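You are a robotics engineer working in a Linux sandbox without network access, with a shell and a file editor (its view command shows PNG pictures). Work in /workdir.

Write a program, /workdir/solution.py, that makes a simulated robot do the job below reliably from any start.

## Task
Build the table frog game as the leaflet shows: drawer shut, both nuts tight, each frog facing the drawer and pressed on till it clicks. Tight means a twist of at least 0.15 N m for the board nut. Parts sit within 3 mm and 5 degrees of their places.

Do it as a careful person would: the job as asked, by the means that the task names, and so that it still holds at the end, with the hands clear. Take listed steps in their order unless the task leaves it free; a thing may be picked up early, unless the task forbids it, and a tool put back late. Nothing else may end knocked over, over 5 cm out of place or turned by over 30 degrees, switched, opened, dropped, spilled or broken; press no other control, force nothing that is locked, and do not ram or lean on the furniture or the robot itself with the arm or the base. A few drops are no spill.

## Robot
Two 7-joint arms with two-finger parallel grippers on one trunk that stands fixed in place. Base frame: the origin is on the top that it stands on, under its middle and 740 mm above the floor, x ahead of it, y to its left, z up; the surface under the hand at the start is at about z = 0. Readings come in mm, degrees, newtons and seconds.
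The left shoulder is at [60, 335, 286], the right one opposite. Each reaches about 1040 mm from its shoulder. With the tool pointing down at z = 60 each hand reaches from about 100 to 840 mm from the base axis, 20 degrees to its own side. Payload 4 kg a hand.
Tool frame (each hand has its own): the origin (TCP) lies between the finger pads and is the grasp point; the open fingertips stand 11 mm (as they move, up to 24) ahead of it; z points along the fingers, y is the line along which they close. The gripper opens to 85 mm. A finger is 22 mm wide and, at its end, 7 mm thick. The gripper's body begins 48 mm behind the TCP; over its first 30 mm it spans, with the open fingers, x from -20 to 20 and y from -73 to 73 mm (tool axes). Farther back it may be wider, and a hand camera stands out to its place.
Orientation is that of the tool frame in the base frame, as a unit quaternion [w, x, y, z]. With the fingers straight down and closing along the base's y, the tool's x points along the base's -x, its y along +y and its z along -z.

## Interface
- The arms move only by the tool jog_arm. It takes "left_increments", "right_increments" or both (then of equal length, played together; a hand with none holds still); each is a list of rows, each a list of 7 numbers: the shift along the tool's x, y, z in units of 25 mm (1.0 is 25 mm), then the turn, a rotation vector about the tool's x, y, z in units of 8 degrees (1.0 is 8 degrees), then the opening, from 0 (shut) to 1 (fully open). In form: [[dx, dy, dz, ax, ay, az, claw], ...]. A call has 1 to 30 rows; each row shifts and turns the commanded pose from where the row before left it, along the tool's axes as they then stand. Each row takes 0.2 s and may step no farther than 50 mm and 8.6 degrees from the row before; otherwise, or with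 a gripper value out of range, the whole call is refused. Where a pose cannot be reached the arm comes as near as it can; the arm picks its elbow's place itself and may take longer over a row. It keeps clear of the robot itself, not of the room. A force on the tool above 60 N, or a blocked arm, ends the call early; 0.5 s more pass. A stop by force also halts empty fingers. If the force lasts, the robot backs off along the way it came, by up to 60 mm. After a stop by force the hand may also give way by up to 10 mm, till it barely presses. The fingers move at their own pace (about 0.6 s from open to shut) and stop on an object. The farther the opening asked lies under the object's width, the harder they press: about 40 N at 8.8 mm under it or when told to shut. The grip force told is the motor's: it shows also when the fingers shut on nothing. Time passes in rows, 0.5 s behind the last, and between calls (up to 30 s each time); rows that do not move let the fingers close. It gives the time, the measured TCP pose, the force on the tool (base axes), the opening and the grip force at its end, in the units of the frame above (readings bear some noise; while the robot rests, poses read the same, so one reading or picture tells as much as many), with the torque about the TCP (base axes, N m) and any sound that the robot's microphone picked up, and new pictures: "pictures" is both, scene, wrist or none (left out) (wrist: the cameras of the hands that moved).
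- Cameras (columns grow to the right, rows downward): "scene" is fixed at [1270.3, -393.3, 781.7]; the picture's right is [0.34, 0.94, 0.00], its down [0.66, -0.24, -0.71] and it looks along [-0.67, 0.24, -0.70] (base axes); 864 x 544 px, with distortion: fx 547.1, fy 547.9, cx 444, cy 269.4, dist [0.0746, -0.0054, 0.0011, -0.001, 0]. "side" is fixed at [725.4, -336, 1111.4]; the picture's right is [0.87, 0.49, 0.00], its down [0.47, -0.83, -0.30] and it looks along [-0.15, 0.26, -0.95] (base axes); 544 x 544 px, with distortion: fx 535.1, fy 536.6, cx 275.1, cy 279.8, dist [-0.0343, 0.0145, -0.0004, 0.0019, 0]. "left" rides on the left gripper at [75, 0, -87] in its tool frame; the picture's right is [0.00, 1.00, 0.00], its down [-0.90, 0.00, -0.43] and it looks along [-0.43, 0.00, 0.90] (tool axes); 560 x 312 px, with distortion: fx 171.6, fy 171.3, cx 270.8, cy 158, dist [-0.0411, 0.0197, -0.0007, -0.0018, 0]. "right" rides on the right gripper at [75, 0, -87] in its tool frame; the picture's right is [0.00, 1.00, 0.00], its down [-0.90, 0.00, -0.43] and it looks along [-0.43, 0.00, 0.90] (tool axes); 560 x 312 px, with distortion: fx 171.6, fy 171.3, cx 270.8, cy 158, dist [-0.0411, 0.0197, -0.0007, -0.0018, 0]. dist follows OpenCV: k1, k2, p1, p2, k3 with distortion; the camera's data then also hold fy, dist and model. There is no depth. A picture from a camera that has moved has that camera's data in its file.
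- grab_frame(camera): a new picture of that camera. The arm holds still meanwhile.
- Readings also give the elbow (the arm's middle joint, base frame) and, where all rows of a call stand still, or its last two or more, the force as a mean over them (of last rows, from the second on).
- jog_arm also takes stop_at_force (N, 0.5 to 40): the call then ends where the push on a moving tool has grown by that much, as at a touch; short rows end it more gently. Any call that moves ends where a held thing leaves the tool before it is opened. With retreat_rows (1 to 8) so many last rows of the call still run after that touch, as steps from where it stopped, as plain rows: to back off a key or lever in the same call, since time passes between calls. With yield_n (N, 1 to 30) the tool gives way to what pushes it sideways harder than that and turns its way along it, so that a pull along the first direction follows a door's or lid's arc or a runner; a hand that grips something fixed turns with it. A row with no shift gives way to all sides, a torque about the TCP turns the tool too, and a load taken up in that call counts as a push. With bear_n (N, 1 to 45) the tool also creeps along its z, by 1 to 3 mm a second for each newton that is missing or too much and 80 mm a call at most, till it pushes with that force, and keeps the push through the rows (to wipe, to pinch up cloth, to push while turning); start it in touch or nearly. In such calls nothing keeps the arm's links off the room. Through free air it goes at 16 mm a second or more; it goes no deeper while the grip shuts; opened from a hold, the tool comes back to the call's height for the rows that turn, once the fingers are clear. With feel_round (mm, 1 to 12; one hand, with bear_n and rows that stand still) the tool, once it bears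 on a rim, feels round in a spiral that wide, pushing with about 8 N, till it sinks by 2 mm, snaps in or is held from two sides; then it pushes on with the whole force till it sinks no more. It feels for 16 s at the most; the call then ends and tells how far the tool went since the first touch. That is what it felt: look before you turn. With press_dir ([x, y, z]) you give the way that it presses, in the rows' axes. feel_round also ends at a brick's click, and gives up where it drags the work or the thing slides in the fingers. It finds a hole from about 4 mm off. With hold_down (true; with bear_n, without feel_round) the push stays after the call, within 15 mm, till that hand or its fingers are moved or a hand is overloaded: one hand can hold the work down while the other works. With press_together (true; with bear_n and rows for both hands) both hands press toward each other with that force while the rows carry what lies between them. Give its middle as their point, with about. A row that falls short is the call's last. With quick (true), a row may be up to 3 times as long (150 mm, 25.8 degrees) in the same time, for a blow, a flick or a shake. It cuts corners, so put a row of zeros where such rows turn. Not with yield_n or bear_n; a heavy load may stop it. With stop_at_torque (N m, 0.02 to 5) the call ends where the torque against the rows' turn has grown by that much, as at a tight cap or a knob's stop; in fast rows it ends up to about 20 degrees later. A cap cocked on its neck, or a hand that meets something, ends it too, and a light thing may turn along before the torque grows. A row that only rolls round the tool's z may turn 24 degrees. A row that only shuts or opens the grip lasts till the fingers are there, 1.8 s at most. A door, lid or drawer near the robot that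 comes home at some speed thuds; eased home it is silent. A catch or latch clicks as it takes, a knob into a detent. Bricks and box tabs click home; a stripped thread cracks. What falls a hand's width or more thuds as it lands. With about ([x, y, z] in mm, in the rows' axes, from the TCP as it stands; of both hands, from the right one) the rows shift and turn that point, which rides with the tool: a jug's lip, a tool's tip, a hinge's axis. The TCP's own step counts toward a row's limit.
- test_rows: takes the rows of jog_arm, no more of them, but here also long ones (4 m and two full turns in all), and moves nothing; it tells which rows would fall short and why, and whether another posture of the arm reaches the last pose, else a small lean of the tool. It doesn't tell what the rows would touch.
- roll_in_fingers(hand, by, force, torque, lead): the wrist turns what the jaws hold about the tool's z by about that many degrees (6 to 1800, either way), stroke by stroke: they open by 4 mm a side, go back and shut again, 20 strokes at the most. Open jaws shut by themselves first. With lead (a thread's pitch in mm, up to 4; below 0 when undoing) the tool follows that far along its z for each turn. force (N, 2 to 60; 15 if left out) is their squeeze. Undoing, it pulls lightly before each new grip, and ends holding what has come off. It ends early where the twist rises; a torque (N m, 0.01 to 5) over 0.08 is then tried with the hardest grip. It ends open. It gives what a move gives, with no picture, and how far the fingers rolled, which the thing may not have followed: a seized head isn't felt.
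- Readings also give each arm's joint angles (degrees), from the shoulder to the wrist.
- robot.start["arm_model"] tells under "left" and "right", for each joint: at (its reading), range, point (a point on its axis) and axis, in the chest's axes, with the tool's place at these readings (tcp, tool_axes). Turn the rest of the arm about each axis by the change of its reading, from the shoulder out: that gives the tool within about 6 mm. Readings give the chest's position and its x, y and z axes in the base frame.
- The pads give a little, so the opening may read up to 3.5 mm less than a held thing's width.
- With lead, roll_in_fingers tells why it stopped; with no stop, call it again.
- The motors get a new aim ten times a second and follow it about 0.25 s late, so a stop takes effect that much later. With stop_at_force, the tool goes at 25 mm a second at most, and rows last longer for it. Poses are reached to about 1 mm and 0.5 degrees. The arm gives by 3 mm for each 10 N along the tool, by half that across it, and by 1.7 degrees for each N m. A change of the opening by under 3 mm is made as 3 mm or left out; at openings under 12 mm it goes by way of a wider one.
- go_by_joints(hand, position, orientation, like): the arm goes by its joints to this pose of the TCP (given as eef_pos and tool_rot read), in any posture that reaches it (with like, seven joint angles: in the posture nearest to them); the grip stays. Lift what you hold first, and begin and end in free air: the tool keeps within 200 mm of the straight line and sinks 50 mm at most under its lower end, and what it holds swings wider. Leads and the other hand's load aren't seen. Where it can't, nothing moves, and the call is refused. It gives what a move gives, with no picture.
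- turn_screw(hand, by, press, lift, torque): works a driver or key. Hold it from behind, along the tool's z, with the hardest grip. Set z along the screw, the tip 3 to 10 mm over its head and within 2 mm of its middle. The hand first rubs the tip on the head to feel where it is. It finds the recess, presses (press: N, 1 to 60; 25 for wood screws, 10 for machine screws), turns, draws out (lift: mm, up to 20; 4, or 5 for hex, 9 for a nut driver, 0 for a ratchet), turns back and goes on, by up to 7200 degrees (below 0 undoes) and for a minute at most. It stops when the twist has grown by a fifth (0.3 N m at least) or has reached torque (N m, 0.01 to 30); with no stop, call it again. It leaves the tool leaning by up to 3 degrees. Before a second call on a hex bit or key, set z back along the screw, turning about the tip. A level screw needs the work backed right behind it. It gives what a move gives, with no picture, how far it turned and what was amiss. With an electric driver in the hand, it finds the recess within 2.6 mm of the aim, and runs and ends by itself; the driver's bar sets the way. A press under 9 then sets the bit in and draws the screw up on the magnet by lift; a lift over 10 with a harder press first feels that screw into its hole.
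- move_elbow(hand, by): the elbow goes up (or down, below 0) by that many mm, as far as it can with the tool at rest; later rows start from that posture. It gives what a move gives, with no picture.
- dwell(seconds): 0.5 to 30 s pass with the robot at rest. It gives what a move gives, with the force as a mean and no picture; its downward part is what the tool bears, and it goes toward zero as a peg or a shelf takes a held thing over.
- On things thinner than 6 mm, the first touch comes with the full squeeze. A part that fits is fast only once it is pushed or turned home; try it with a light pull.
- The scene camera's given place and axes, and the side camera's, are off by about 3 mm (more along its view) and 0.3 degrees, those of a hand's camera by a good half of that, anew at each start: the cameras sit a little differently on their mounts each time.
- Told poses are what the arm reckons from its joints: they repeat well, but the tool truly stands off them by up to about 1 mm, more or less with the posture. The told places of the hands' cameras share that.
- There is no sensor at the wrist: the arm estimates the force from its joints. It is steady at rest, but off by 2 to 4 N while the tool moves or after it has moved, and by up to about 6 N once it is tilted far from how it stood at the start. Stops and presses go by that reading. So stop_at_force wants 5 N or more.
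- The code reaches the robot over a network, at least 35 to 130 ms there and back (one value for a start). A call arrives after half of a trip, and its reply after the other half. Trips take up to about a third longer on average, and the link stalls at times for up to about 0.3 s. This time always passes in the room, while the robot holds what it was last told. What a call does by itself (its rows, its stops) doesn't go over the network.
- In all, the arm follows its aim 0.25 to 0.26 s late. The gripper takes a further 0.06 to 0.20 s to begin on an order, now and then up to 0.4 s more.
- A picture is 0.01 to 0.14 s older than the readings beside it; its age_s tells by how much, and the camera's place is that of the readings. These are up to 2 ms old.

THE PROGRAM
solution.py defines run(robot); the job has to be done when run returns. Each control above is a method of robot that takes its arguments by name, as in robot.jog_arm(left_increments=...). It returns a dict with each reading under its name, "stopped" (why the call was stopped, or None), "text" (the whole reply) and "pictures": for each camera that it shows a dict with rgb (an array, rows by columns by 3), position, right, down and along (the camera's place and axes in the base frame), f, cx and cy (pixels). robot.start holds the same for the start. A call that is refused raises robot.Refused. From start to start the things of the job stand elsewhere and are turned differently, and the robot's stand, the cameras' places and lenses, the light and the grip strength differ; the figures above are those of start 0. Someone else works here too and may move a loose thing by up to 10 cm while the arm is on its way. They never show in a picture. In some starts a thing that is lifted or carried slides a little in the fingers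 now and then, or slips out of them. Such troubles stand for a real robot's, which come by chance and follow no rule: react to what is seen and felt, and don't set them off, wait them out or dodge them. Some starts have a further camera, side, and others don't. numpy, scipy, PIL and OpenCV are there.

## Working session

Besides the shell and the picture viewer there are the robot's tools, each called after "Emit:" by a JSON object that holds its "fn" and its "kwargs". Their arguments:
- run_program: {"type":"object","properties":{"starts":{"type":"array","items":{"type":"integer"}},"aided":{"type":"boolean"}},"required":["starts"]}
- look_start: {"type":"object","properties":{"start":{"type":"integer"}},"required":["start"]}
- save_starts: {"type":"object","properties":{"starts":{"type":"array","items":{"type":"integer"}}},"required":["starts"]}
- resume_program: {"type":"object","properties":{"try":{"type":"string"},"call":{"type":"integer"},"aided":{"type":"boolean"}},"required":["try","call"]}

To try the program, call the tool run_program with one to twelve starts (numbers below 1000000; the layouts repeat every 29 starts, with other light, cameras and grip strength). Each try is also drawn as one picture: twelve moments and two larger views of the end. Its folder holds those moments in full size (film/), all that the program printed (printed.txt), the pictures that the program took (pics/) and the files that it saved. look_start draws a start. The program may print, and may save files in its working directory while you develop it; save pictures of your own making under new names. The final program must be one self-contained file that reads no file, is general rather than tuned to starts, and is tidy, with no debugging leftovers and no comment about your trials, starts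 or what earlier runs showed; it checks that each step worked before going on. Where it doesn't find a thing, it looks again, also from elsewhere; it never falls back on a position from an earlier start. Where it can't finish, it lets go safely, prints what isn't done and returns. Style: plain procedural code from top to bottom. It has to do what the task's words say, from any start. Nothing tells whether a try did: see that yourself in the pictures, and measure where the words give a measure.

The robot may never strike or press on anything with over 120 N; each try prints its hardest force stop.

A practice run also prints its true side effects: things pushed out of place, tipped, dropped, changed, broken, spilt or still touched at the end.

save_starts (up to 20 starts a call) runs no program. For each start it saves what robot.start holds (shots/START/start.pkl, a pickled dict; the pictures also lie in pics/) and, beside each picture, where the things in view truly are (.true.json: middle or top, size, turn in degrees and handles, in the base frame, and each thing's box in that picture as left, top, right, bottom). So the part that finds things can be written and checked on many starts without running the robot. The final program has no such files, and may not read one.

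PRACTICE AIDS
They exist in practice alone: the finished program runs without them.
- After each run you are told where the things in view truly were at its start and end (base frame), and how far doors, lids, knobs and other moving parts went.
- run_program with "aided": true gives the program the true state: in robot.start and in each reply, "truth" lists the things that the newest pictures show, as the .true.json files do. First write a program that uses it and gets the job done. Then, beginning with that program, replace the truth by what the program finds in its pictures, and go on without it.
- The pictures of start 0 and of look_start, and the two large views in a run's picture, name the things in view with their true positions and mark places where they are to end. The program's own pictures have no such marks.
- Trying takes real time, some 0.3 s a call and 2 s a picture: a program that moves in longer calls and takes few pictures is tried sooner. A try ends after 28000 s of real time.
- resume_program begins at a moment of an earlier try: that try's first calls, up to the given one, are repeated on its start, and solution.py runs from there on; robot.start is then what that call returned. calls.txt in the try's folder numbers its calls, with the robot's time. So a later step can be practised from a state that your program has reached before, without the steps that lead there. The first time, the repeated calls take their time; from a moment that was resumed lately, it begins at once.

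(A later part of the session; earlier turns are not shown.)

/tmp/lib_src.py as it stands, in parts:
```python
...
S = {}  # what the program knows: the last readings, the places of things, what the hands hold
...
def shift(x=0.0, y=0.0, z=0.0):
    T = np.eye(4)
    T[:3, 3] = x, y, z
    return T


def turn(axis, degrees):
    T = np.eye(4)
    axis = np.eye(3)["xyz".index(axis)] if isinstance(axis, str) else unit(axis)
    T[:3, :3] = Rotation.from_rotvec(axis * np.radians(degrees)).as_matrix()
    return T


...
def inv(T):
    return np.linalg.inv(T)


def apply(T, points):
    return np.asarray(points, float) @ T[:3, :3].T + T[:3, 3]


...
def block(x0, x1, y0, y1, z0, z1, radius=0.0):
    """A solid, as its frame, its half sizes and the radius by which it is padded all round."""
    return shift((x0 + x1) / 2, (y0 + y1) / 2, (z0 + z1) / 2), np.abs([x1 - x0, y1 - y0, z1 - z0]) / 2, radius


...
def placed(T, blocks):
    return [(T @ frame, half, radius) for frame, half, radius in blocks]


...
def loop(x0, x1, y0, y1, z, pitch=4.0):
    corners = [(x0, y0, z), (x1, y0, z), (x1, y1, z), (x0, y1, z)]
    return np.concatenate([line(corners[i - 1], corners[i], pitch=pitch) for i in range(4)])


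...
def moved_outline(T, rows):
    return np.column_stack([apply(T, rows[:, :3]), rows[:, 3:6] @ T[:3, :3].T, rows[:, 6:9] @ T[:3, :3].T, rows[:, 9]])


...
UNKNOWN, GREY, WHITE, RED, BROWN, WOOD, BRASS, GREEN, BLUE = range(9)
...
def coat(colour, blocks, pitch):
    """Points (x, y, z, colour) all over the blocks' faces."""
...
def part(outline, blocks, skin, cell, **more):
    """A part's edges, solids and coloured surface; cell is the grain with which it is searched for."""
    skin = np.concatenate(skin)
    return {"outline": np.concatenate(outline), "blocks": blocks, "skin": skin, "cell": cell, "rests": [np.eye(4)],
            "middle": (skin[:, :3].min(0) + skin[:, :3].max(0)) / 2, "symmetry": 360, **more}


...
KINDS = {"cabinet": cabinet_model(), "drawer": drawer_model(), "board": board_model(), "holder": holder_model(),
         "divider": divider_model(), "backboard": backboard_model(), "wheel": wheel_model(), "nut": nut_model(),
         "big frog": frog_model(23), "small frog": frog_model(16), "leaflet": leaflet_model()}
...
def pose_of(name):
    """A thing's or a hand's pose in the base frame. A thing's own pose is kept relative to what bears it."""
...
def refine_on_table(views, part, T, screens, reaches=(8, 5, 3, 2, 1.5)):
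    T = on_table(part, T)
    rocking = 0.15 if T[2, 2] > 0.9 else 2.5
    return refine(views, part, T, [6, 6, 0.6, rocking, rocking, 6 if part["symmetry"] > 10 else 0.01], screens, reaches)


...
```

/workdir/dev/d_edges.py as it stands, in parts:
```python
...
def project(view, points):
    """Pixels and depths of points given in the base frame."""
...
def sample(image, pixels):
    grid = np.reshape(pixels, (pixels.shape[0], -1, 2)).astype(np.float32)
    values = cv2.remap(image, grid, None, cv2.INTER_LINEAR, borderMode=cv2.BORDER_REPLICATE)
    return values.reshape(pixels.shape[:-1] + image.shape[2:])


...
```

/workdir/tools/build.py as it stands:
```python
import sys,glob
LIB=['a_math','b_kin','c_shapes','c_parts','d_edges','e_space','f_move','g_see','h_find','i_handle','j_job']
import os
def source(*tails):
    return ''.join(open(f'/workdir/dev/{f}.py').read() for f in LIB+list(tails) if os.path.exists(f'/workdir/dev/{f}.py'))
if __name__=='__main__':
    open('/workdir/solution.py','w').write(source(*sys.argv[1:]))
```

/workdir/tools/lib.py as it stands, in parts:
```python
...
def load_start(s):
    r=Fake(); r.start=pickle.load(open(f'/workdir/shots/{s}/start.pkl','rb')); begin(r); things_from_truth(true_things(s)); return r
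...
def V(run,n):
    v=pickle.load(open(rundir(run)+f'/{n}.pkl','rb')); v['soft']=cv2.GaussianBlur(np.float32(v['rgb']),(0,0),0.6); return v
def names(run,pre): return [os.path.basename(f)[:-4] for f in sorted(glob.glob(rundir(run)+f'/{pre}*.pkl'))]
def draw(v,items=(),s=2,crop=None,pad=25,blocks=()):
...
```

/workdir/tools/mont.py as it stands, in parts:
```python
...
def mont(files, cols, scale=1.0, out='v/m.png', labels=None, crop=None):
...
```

View /workdir/start0/pics/000_scene.png

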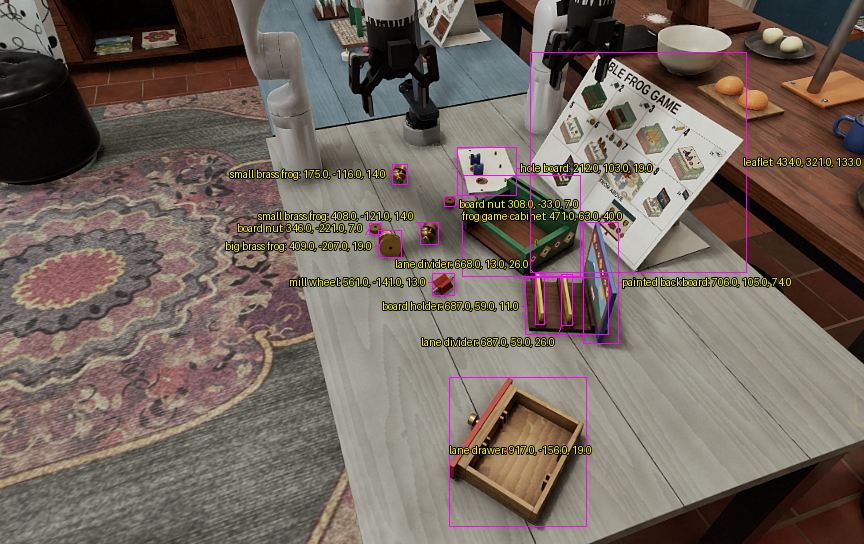

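```bash
cd /workdir; cat tools/layouts.py tools/mont.py; python3 tools/layouts.py; ls /tmp/*.png | head -50; ls runs/009_start0
```

```text
exec(open('/workdir/tools/lib.py').read())
import json
def things(s):
    out={}
    best=[]
    for c in ('scene','side','left','right'):
        f=f'/workdir/shots/{s}/pics/000_{c}.true.json'
        if os.path.exists(f):
            for t in json.load(open(f))['things']:
                k=(t['name'],tuple(t['centre']))
                out[k]=t
    return list(out.values())
def top(s,sc=0.3):
    W,H=int(1400*sc),int(1250*sc); im=np.full((H,W,3),235,np.uint8)
    def px(p): return (int((700-p[1])*sc),int((1100-p[0])*sc))
    col={'frog game cabinet':(0,140,0),'lane drawer':(0,0,200),'lane divider':(0,200,220),'painted backboard':(200,50,0),'hole board':(120,120,120),'mill wheel':(0,0,255),'board nut':(0,100,160),'big brass frog':(200,0,200),'small brass frog':(200,0,200),'leaflet':(0,0,0),'board holder':(30,60,90)}
    for t in things(s):
        T=flat(*t['centre'][:2],t['yaw']); a,b=np.array(t['size'][:2])/2
        c=apply(T,[[-a,-b,0],[a,-b,0],[a,b,0],[-a,b,0]])
        cv2.polylines(im,[np.array([px(p) for p in c])],True,col.get(t['name'],(0,0,0)),1,cv2.LINE_AA)
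        if t['name'] in('frog game cabinet','lane drawer','leaflet','hole board'): cv2.line(im,px(c[0]),px(c[1]),col[t['name']],3)
    for p in ((0,0),(60,330),(60,-330)): cv2.circle(im,px(p),int(50*sc),(0,0,0),-1)
    cv2.putText(im,str(s),(4,16),0,0.6,(0,0,0),2); cv2.rectangle(im,(0,0),(W-1,H-1),(0,0,0))
    return im
if __name__=='__main__':
    mont([top(s,0.25) for s in range(29)],6,1,'/workdir/v/m.png')
    for s in range(29): print(s,len(things(s)),end='; ')
import sys, cv2, numpy as np
def mont(files, cols, scale=1.0, out='v/m.png', labels=None, crop=None):
    ims=[]
    for i,f in enumerate(files):
        im=cv2.imread(f) if isinstance(f,str) else f
        if crop: im=im[crop[1]:crop[3],crop[0]:crop[2]]
        im=cv2.resize(im,None,fx=scale,fy=scale,interpolation=cv2.INTER_CUBIC if scale>1 else cv2.INTER_AREA)
        im=np.ascontiguousarray(im)
        if labels: cv2.putText(im,str(labels[i]),(4,16),0,0.55,(0,255,255),2)
        ims.append(im)
    h=max(i.shape[0] for i in ims); w=max(i.shape[1] for i in ims)
    rows=(len(ims)+cols-1)//cols
    M=np.zeros((rows*h,cols*w,3),np.uint8)
    for k,i in enumerate(ims): M[k//cols*h:k//cols*h+i.shape[0],k%cols*w:k%cols*w+i.shape[1]]=i
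    cv2.imwrite(out,M)
if __name__=='__main__':
    mont(sys.argv[4:],int(sys.argv[2]),float(sys.argv[3]),sys.argv[1],labels=[f.split('/')[-1][:-4] for f in sys.argv[4:]])
0 14; 1 14; 2 14; 3 14; 4 14; 5 14; 6 14; 7 14; 8 14; 9 14; 10 14; 11 14; 12 14; 13 13; 14 13; 15 14; 16 14; 17 14; 18 14; 19 14; 20 14; 21 14; 22 14; 23 14; 24 14; 25 14; 26 14; 27 14; 28 14; /tmp/a.png
calleft0.pkl
calleft1.pkl
calleft2.pkl
calleft3.pkl
calls.txt
calright0.pkl
calright1.pkl
calright2.pkl
calright3.pkl
film
film.png
pics
printed.txt
solution.py
sv0.pkl
sv1.pkl
sv2.pkl
sv3.pkl
sv4.pkl
sv5.pkl
sv_scene.pkl
sv_side.pkl
```

View /workdir/v/m.png

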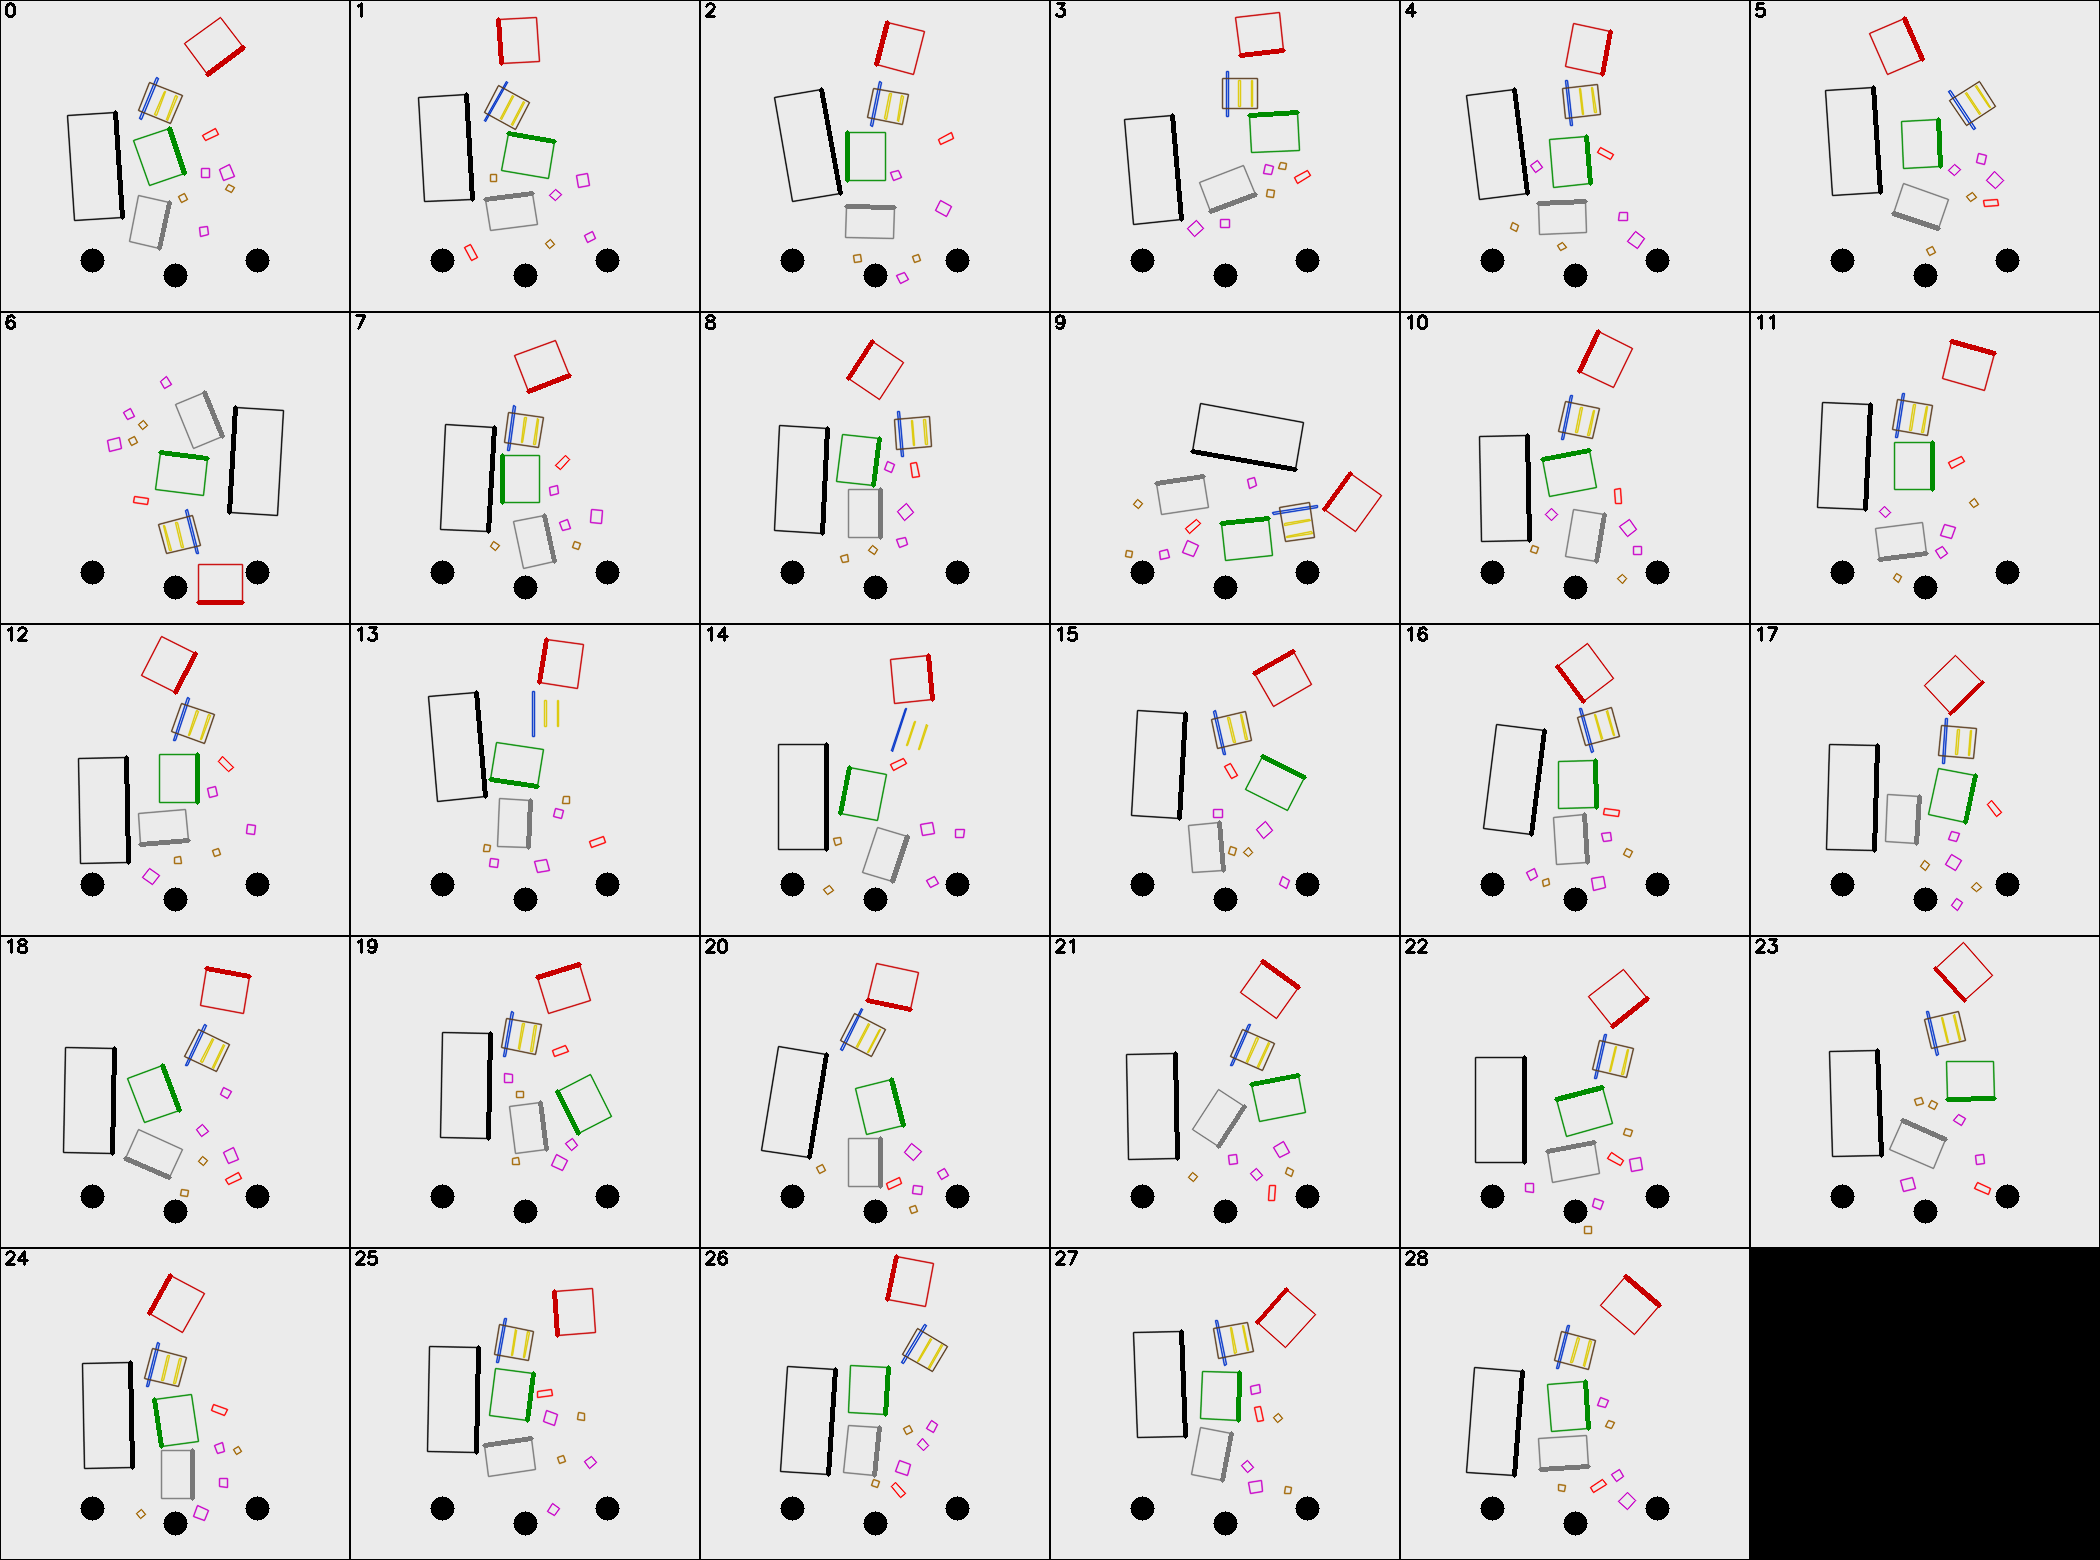

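```bash
cd /workdir; cat > /tmp/t8.py <<'E'
exec(open('/workdir/tools/lib.py').read())
ims=[]
for s,ns in ((0,['sv_scene','sv0','sv1','sv2']),(6,['sv_scene','sv3']),(9,['sv_scene','sv1'])):
    load_start(s); print(S['things']['leaflet']['true'])
    for n in ns:
        v=V('9_%d'%s,n); im=draw(v,[(KINDS['leaflet'],pose_of('leaflet'))],s=1 if 'scene' in n else 1.54,blocks=placed(pose_of('leaflet'),KINDS['leaflet']['blocks'][1:]))
        ims.append(im)
mont(ims,2,1,'/workdir/v/m.png')
E
python3 /tmp/t8.py
```

```text
{'name': 'leaflet', 'centre': [434.0, 321.0, 133.0], 'size': [420.0, 193.0, 265.0], 'yaw': 4.0, 'tilt': 0, 'foot_top_z': [0.0, 265.0], 'box': [206, -2, 423, 199]}
{'name': 'leaflet', 'centre': [502.0, -326.0, 133.0], 'size': [420.0, 193.0, 265.0], 'yaw': 177.0, 'tilt': 0, 'foot_top_z': [0.0, 265.0], 'box': [100, 31, 310, 186]}
{'name': 'leaflet', 'centre': [601.0, -92.0, 133.0], 'size': [420.0, 193.0, 265.0], 'yaw': -100.0, 'tilt': 0, 'foot_top_z': [0.0, 265.0], 'box': [298, 58, 493, 281]}
```

View /workdir/v/m.png

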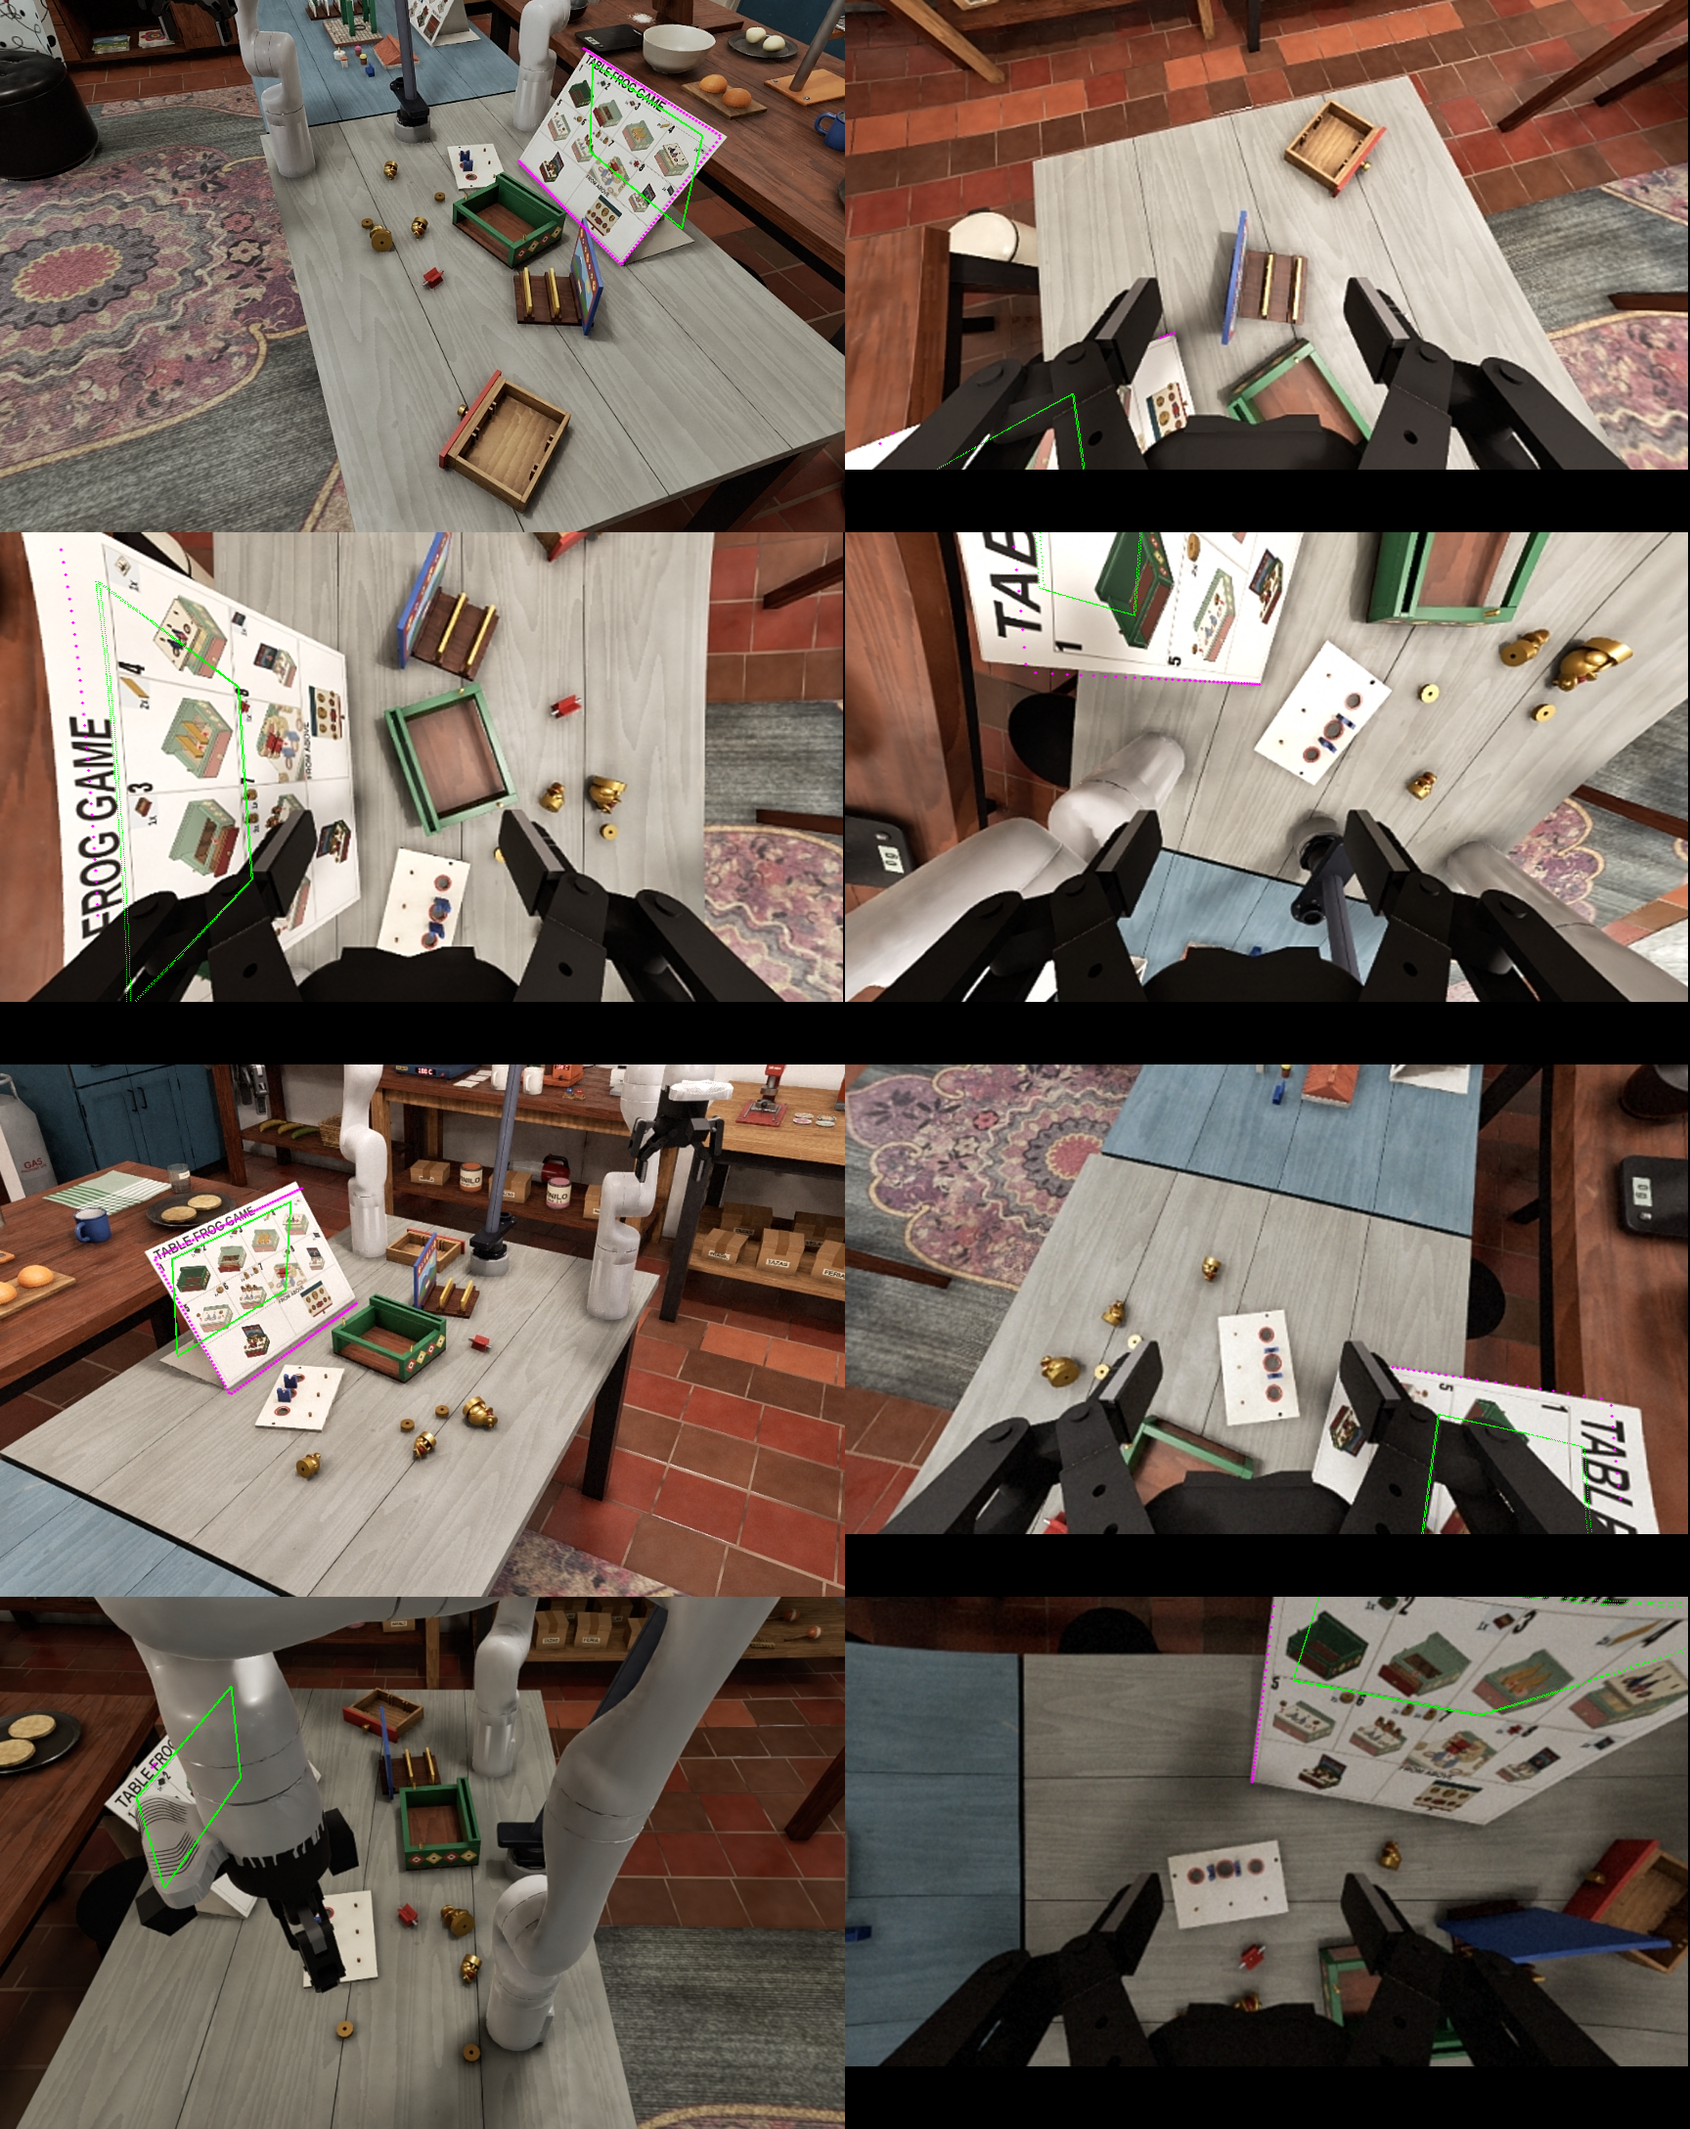

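```bash
cd /workdir; cat > /tmp/t8.py <<'E'
exec(open('/workdir/tools/lib.py').read())
def model(L,a,y0=-96):
    front = shift(0, y0, 0) @ turn("x", -a)
    blocks = placed(front, [block(-210, 210, -1, 1, 0, L)])
    return part([moved_outline(front @ turn("x", 90), loop(-210, 210, 0, L, 0, 8))], blocks, [coat(WHITE, blocks[:1], 5)], 16)
ims=[]
for s in (0,2,6,13,17,22,24):
    load_start(s); T=pose_of('leaflet')
    vs=[V('9_%d'%s,n) for n in names('9_%d'%s,'sv')]
    best=[]
    for L,a in ((315,33),(324,35),(320,34),(328,36),(332,37)):
        m=model(L,a); T2,sh=refine_on_table(vs,m,T,[]); best.append('%d/%d %.2f %s'%(L,a,sh,np.round((inv(T)@T2)[:2,3],0)))
    print(s,best)
for s,ns in ((0,['sv_scene','sv_side']),(6,['sv_scene','sv5']),(2,['sv_scene','sv_side'])):
    load_start(s)
    for n in ns:
        try: v=V('9_%d'%s,n)
        except: continue
        im=draw(v,[(model(324,35),pose_of('leaflet'))],s=2,crop='auto',pad=40,blocks=placed(pose_of('leaflet'),[block(-210,210,-96,96,0,0)]))
        ims.append(im)
mont(ims,3,0.8,'/workdir/v/m.png')
E
python3 /tmp/t8.py
```

```text
0 ['315/33 0.50 [-2.  2.]', '324/35 0.55 [-2.  2.]', '320/34 0.47 [-3. -1.]', '328/36 0.51 [-2.  2.]', '332/37 0.52 [-2.  2.]']
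2 ['315/33 0.42 [  0. -10.]', '324/35 0.30 [6. 7.]', '320/34 0.27 [5. 1.]', '328/36 0.34 [-1.  7.]', '332/37 0.34 [-1.  7.]']
6 ['315/33 0.43 [-3.  4.]', '324/35 0.46 [-4.  5.]', '320/34 0.43 [-4.  5.]', '328/36 0.38 [-5.  4.]', '332/37 0.37 [-4.  4.]']
13 ['315/33 0.36 [3. 0.]', '324/35 0.42 [4. 1.]', '320/34 0.43 [3. 1.]', '328/36 0.45 [4. 1.]', '332/37 0.42 [4. 1.]']
17 ['315/33 0.32 [1. 2.]', '324/35 0.34 [2. 2.]', '320/34 0.32 [3. 2.]', '328/36 0.37 [0. 2.]', '332/37 0.36 [-1.  2.]']
22 ['315/33 0.43 [-1. -1.]', '324/35 0.43 [-3. -1.]', '320/34 0.44 [-2. -1.]', '328/36 0.48 [-3. -1.]', '332/37 0.40 [-3. -1.]']
24 ['315/33 0.43 [ 0. -6.]', '324/35 0.37 [-1.  0.]', '320/34 0.36 [-1.  0.]', '328/36 0.28 [-0.  1.]', '332/37 0.35 [-1.  0.]']
```

View /workdir/v/m.png

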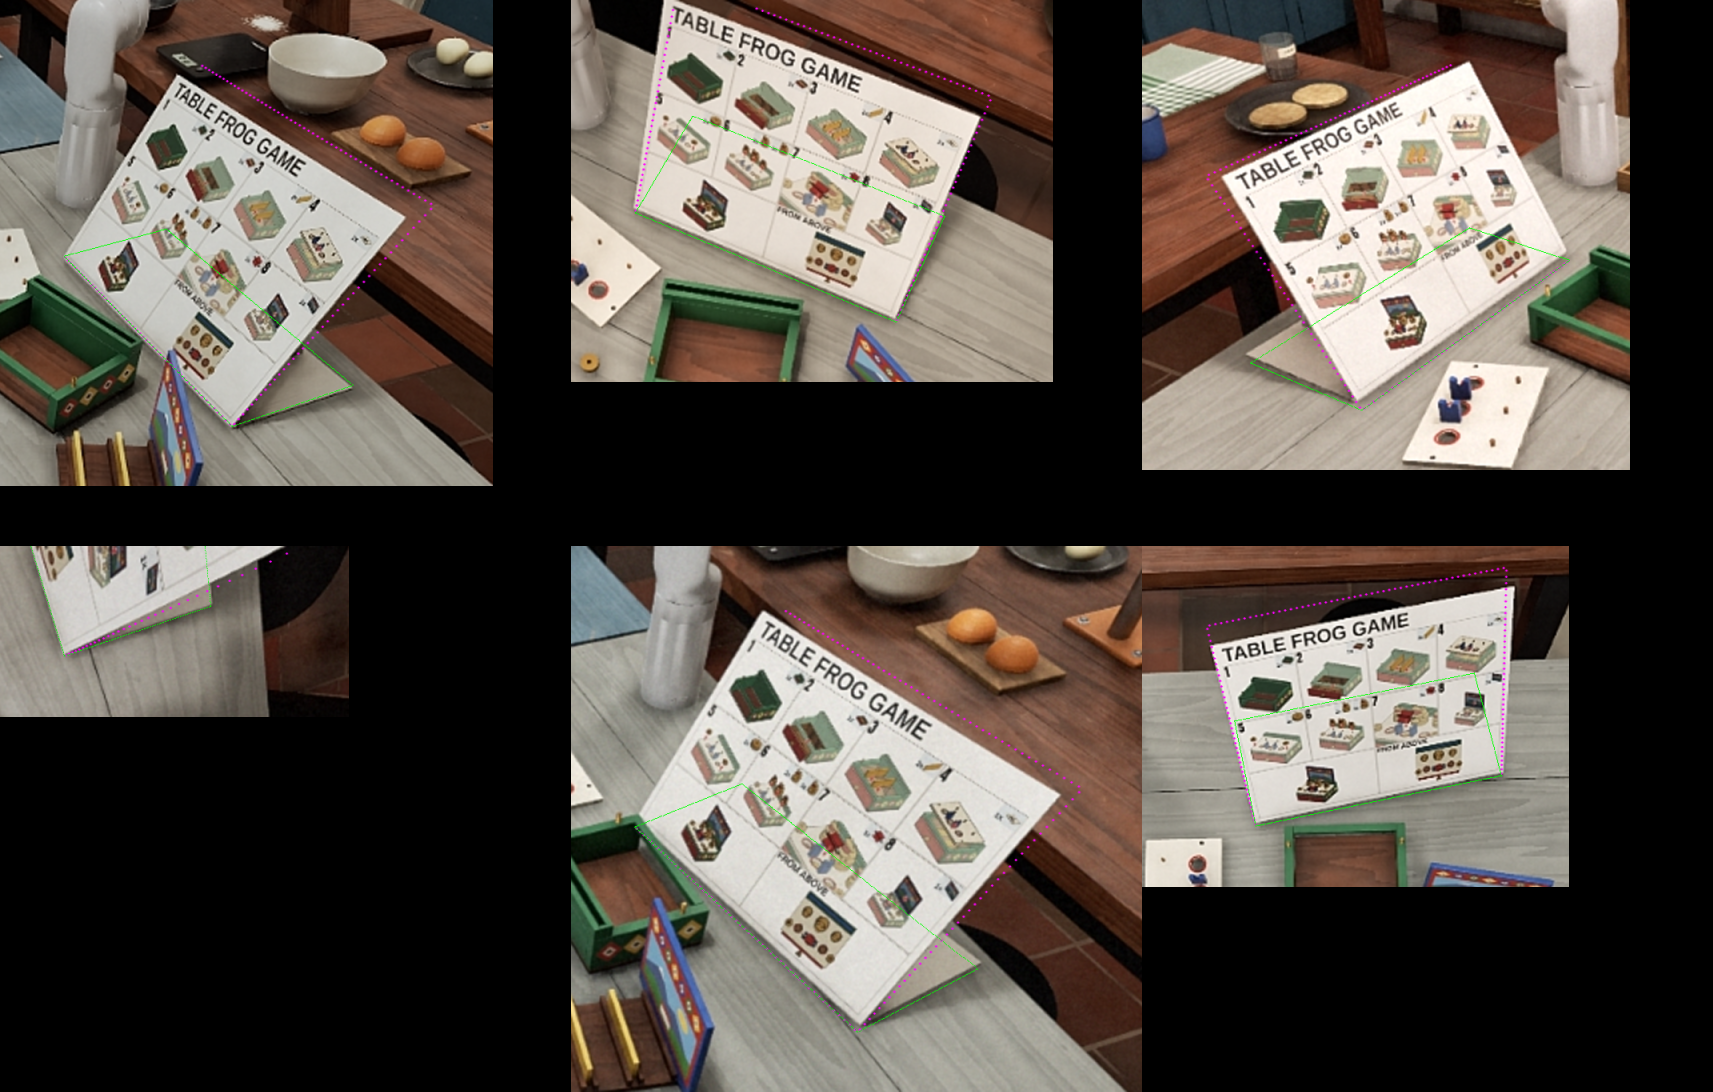

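```bash
cd /workdir; cat > /tmp/t8.py <<'E'
exec(open('/workdir/tools/lib.py').read())
def model(L,a,y0=-96):
    front = shift(0, y0, 2) @ turn("x", -a)
    blocks = placed(front, [block(-210, 210, -1, 1, 0, L)])
    return part([moved_outline(front @ turn("x", 90), loop(-210, 210, 0, L, 0, 8))], blocks, [coat(WHITE, blocks[:1], 5)], 16)
ims=[]
for s in (0,2,6,13,17,22,24):
    load_start(s); T=pose_of('leaflet')
    vs=[V('9_%d'%s,n) for n in names('9_%d'%s,'sv')]
    best=[]
    for L,a in ((301,29),(304,30),(307,30),(307,31),(311,32)):
        m=model(L,a); T2,sh=refine_on_table(vs,m,T,[]); best.append('%d/%d %.2f %s'%(L,a,sh,np.round((inv(T)@T2)[:2,3],0)))
    print(s,best)
# rectify the print
load_start(2); v=V('9_2','sv_scene'); m=model(304,30); T,_=refine_on_table([v],m,pose_of('leaflet'),[])
g=np.stack(np.meshgrid(np.arange(-220,220,0.5),[0],np.arange(314,-10,-0.5),indexing='ij'),-1)[:,0].transpose(1,0,2)
im=sample(v['rgb'],project(v,apply(T@shift(0,-96,2)@turn('x',-30),g))[0])
cv2.imwrite('/workdir/v/m.png',im[...,::-1])
E
python3 /tmp/t8.py
```

```text
0 ['301/29 0.48 [-2.  0.]', '304/30 0.77 [-1.  2.]', '307/30 0.55 [-2. -1.]', '307/31 0.60 [-2. -4.]', '311/32 0.56 [-2.  0.]']
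2 ['301/29 0.58 [ 1. -2.]', '304/30 0.42 [2. 4.]', '307/30 0.53 [ 1. -1.]', '307/31 0.52 [ 1. -3.]', '311/32 0.58 [  1. -10.]']
6 ['301/29 0.63 [-1.  4.]', '304/30 0.53 [-1.  1.]', '307/30 0.54 [-1. -1.]', '307/31 0.43 [-1.  1.]', '311/32 0.46 [-3.  5.]']
13 ['301/29 0.44 [1. 1.]', '304/30 0.46 [ 4. -2.]', '307/30 0.42 [ 4. -2.]', '307/31 0.44 [ 4. -2.]', '311/32 0.33 [ 2. -2.]']
17 ['301/29 0.46 [3. 3.]', '304/30 0.63 [3. 1.]', '307/30 0.66 [ 4. -1.]', '307/31 0.48 [ 4. -5.]', '311/32 0.36 [3. 1.]']
22 ['301/29 0.62 [-0.  0.]', '304/30 0.61 [-0. -3.]', '307/30 0.54 [-1. -3.]', '307/31 0.47 [-1. -3.]', '311/32 0.63 [-1. -3.]']
24 ['301/29 0.52 [-2.  3.]', '304/30 0.71 [-1. -3.]', '307/30 0.56 [-1. -1.]', '307/31 0.55 [-0. -2.]', '311/32 0.43 [-1. -6.]']
```

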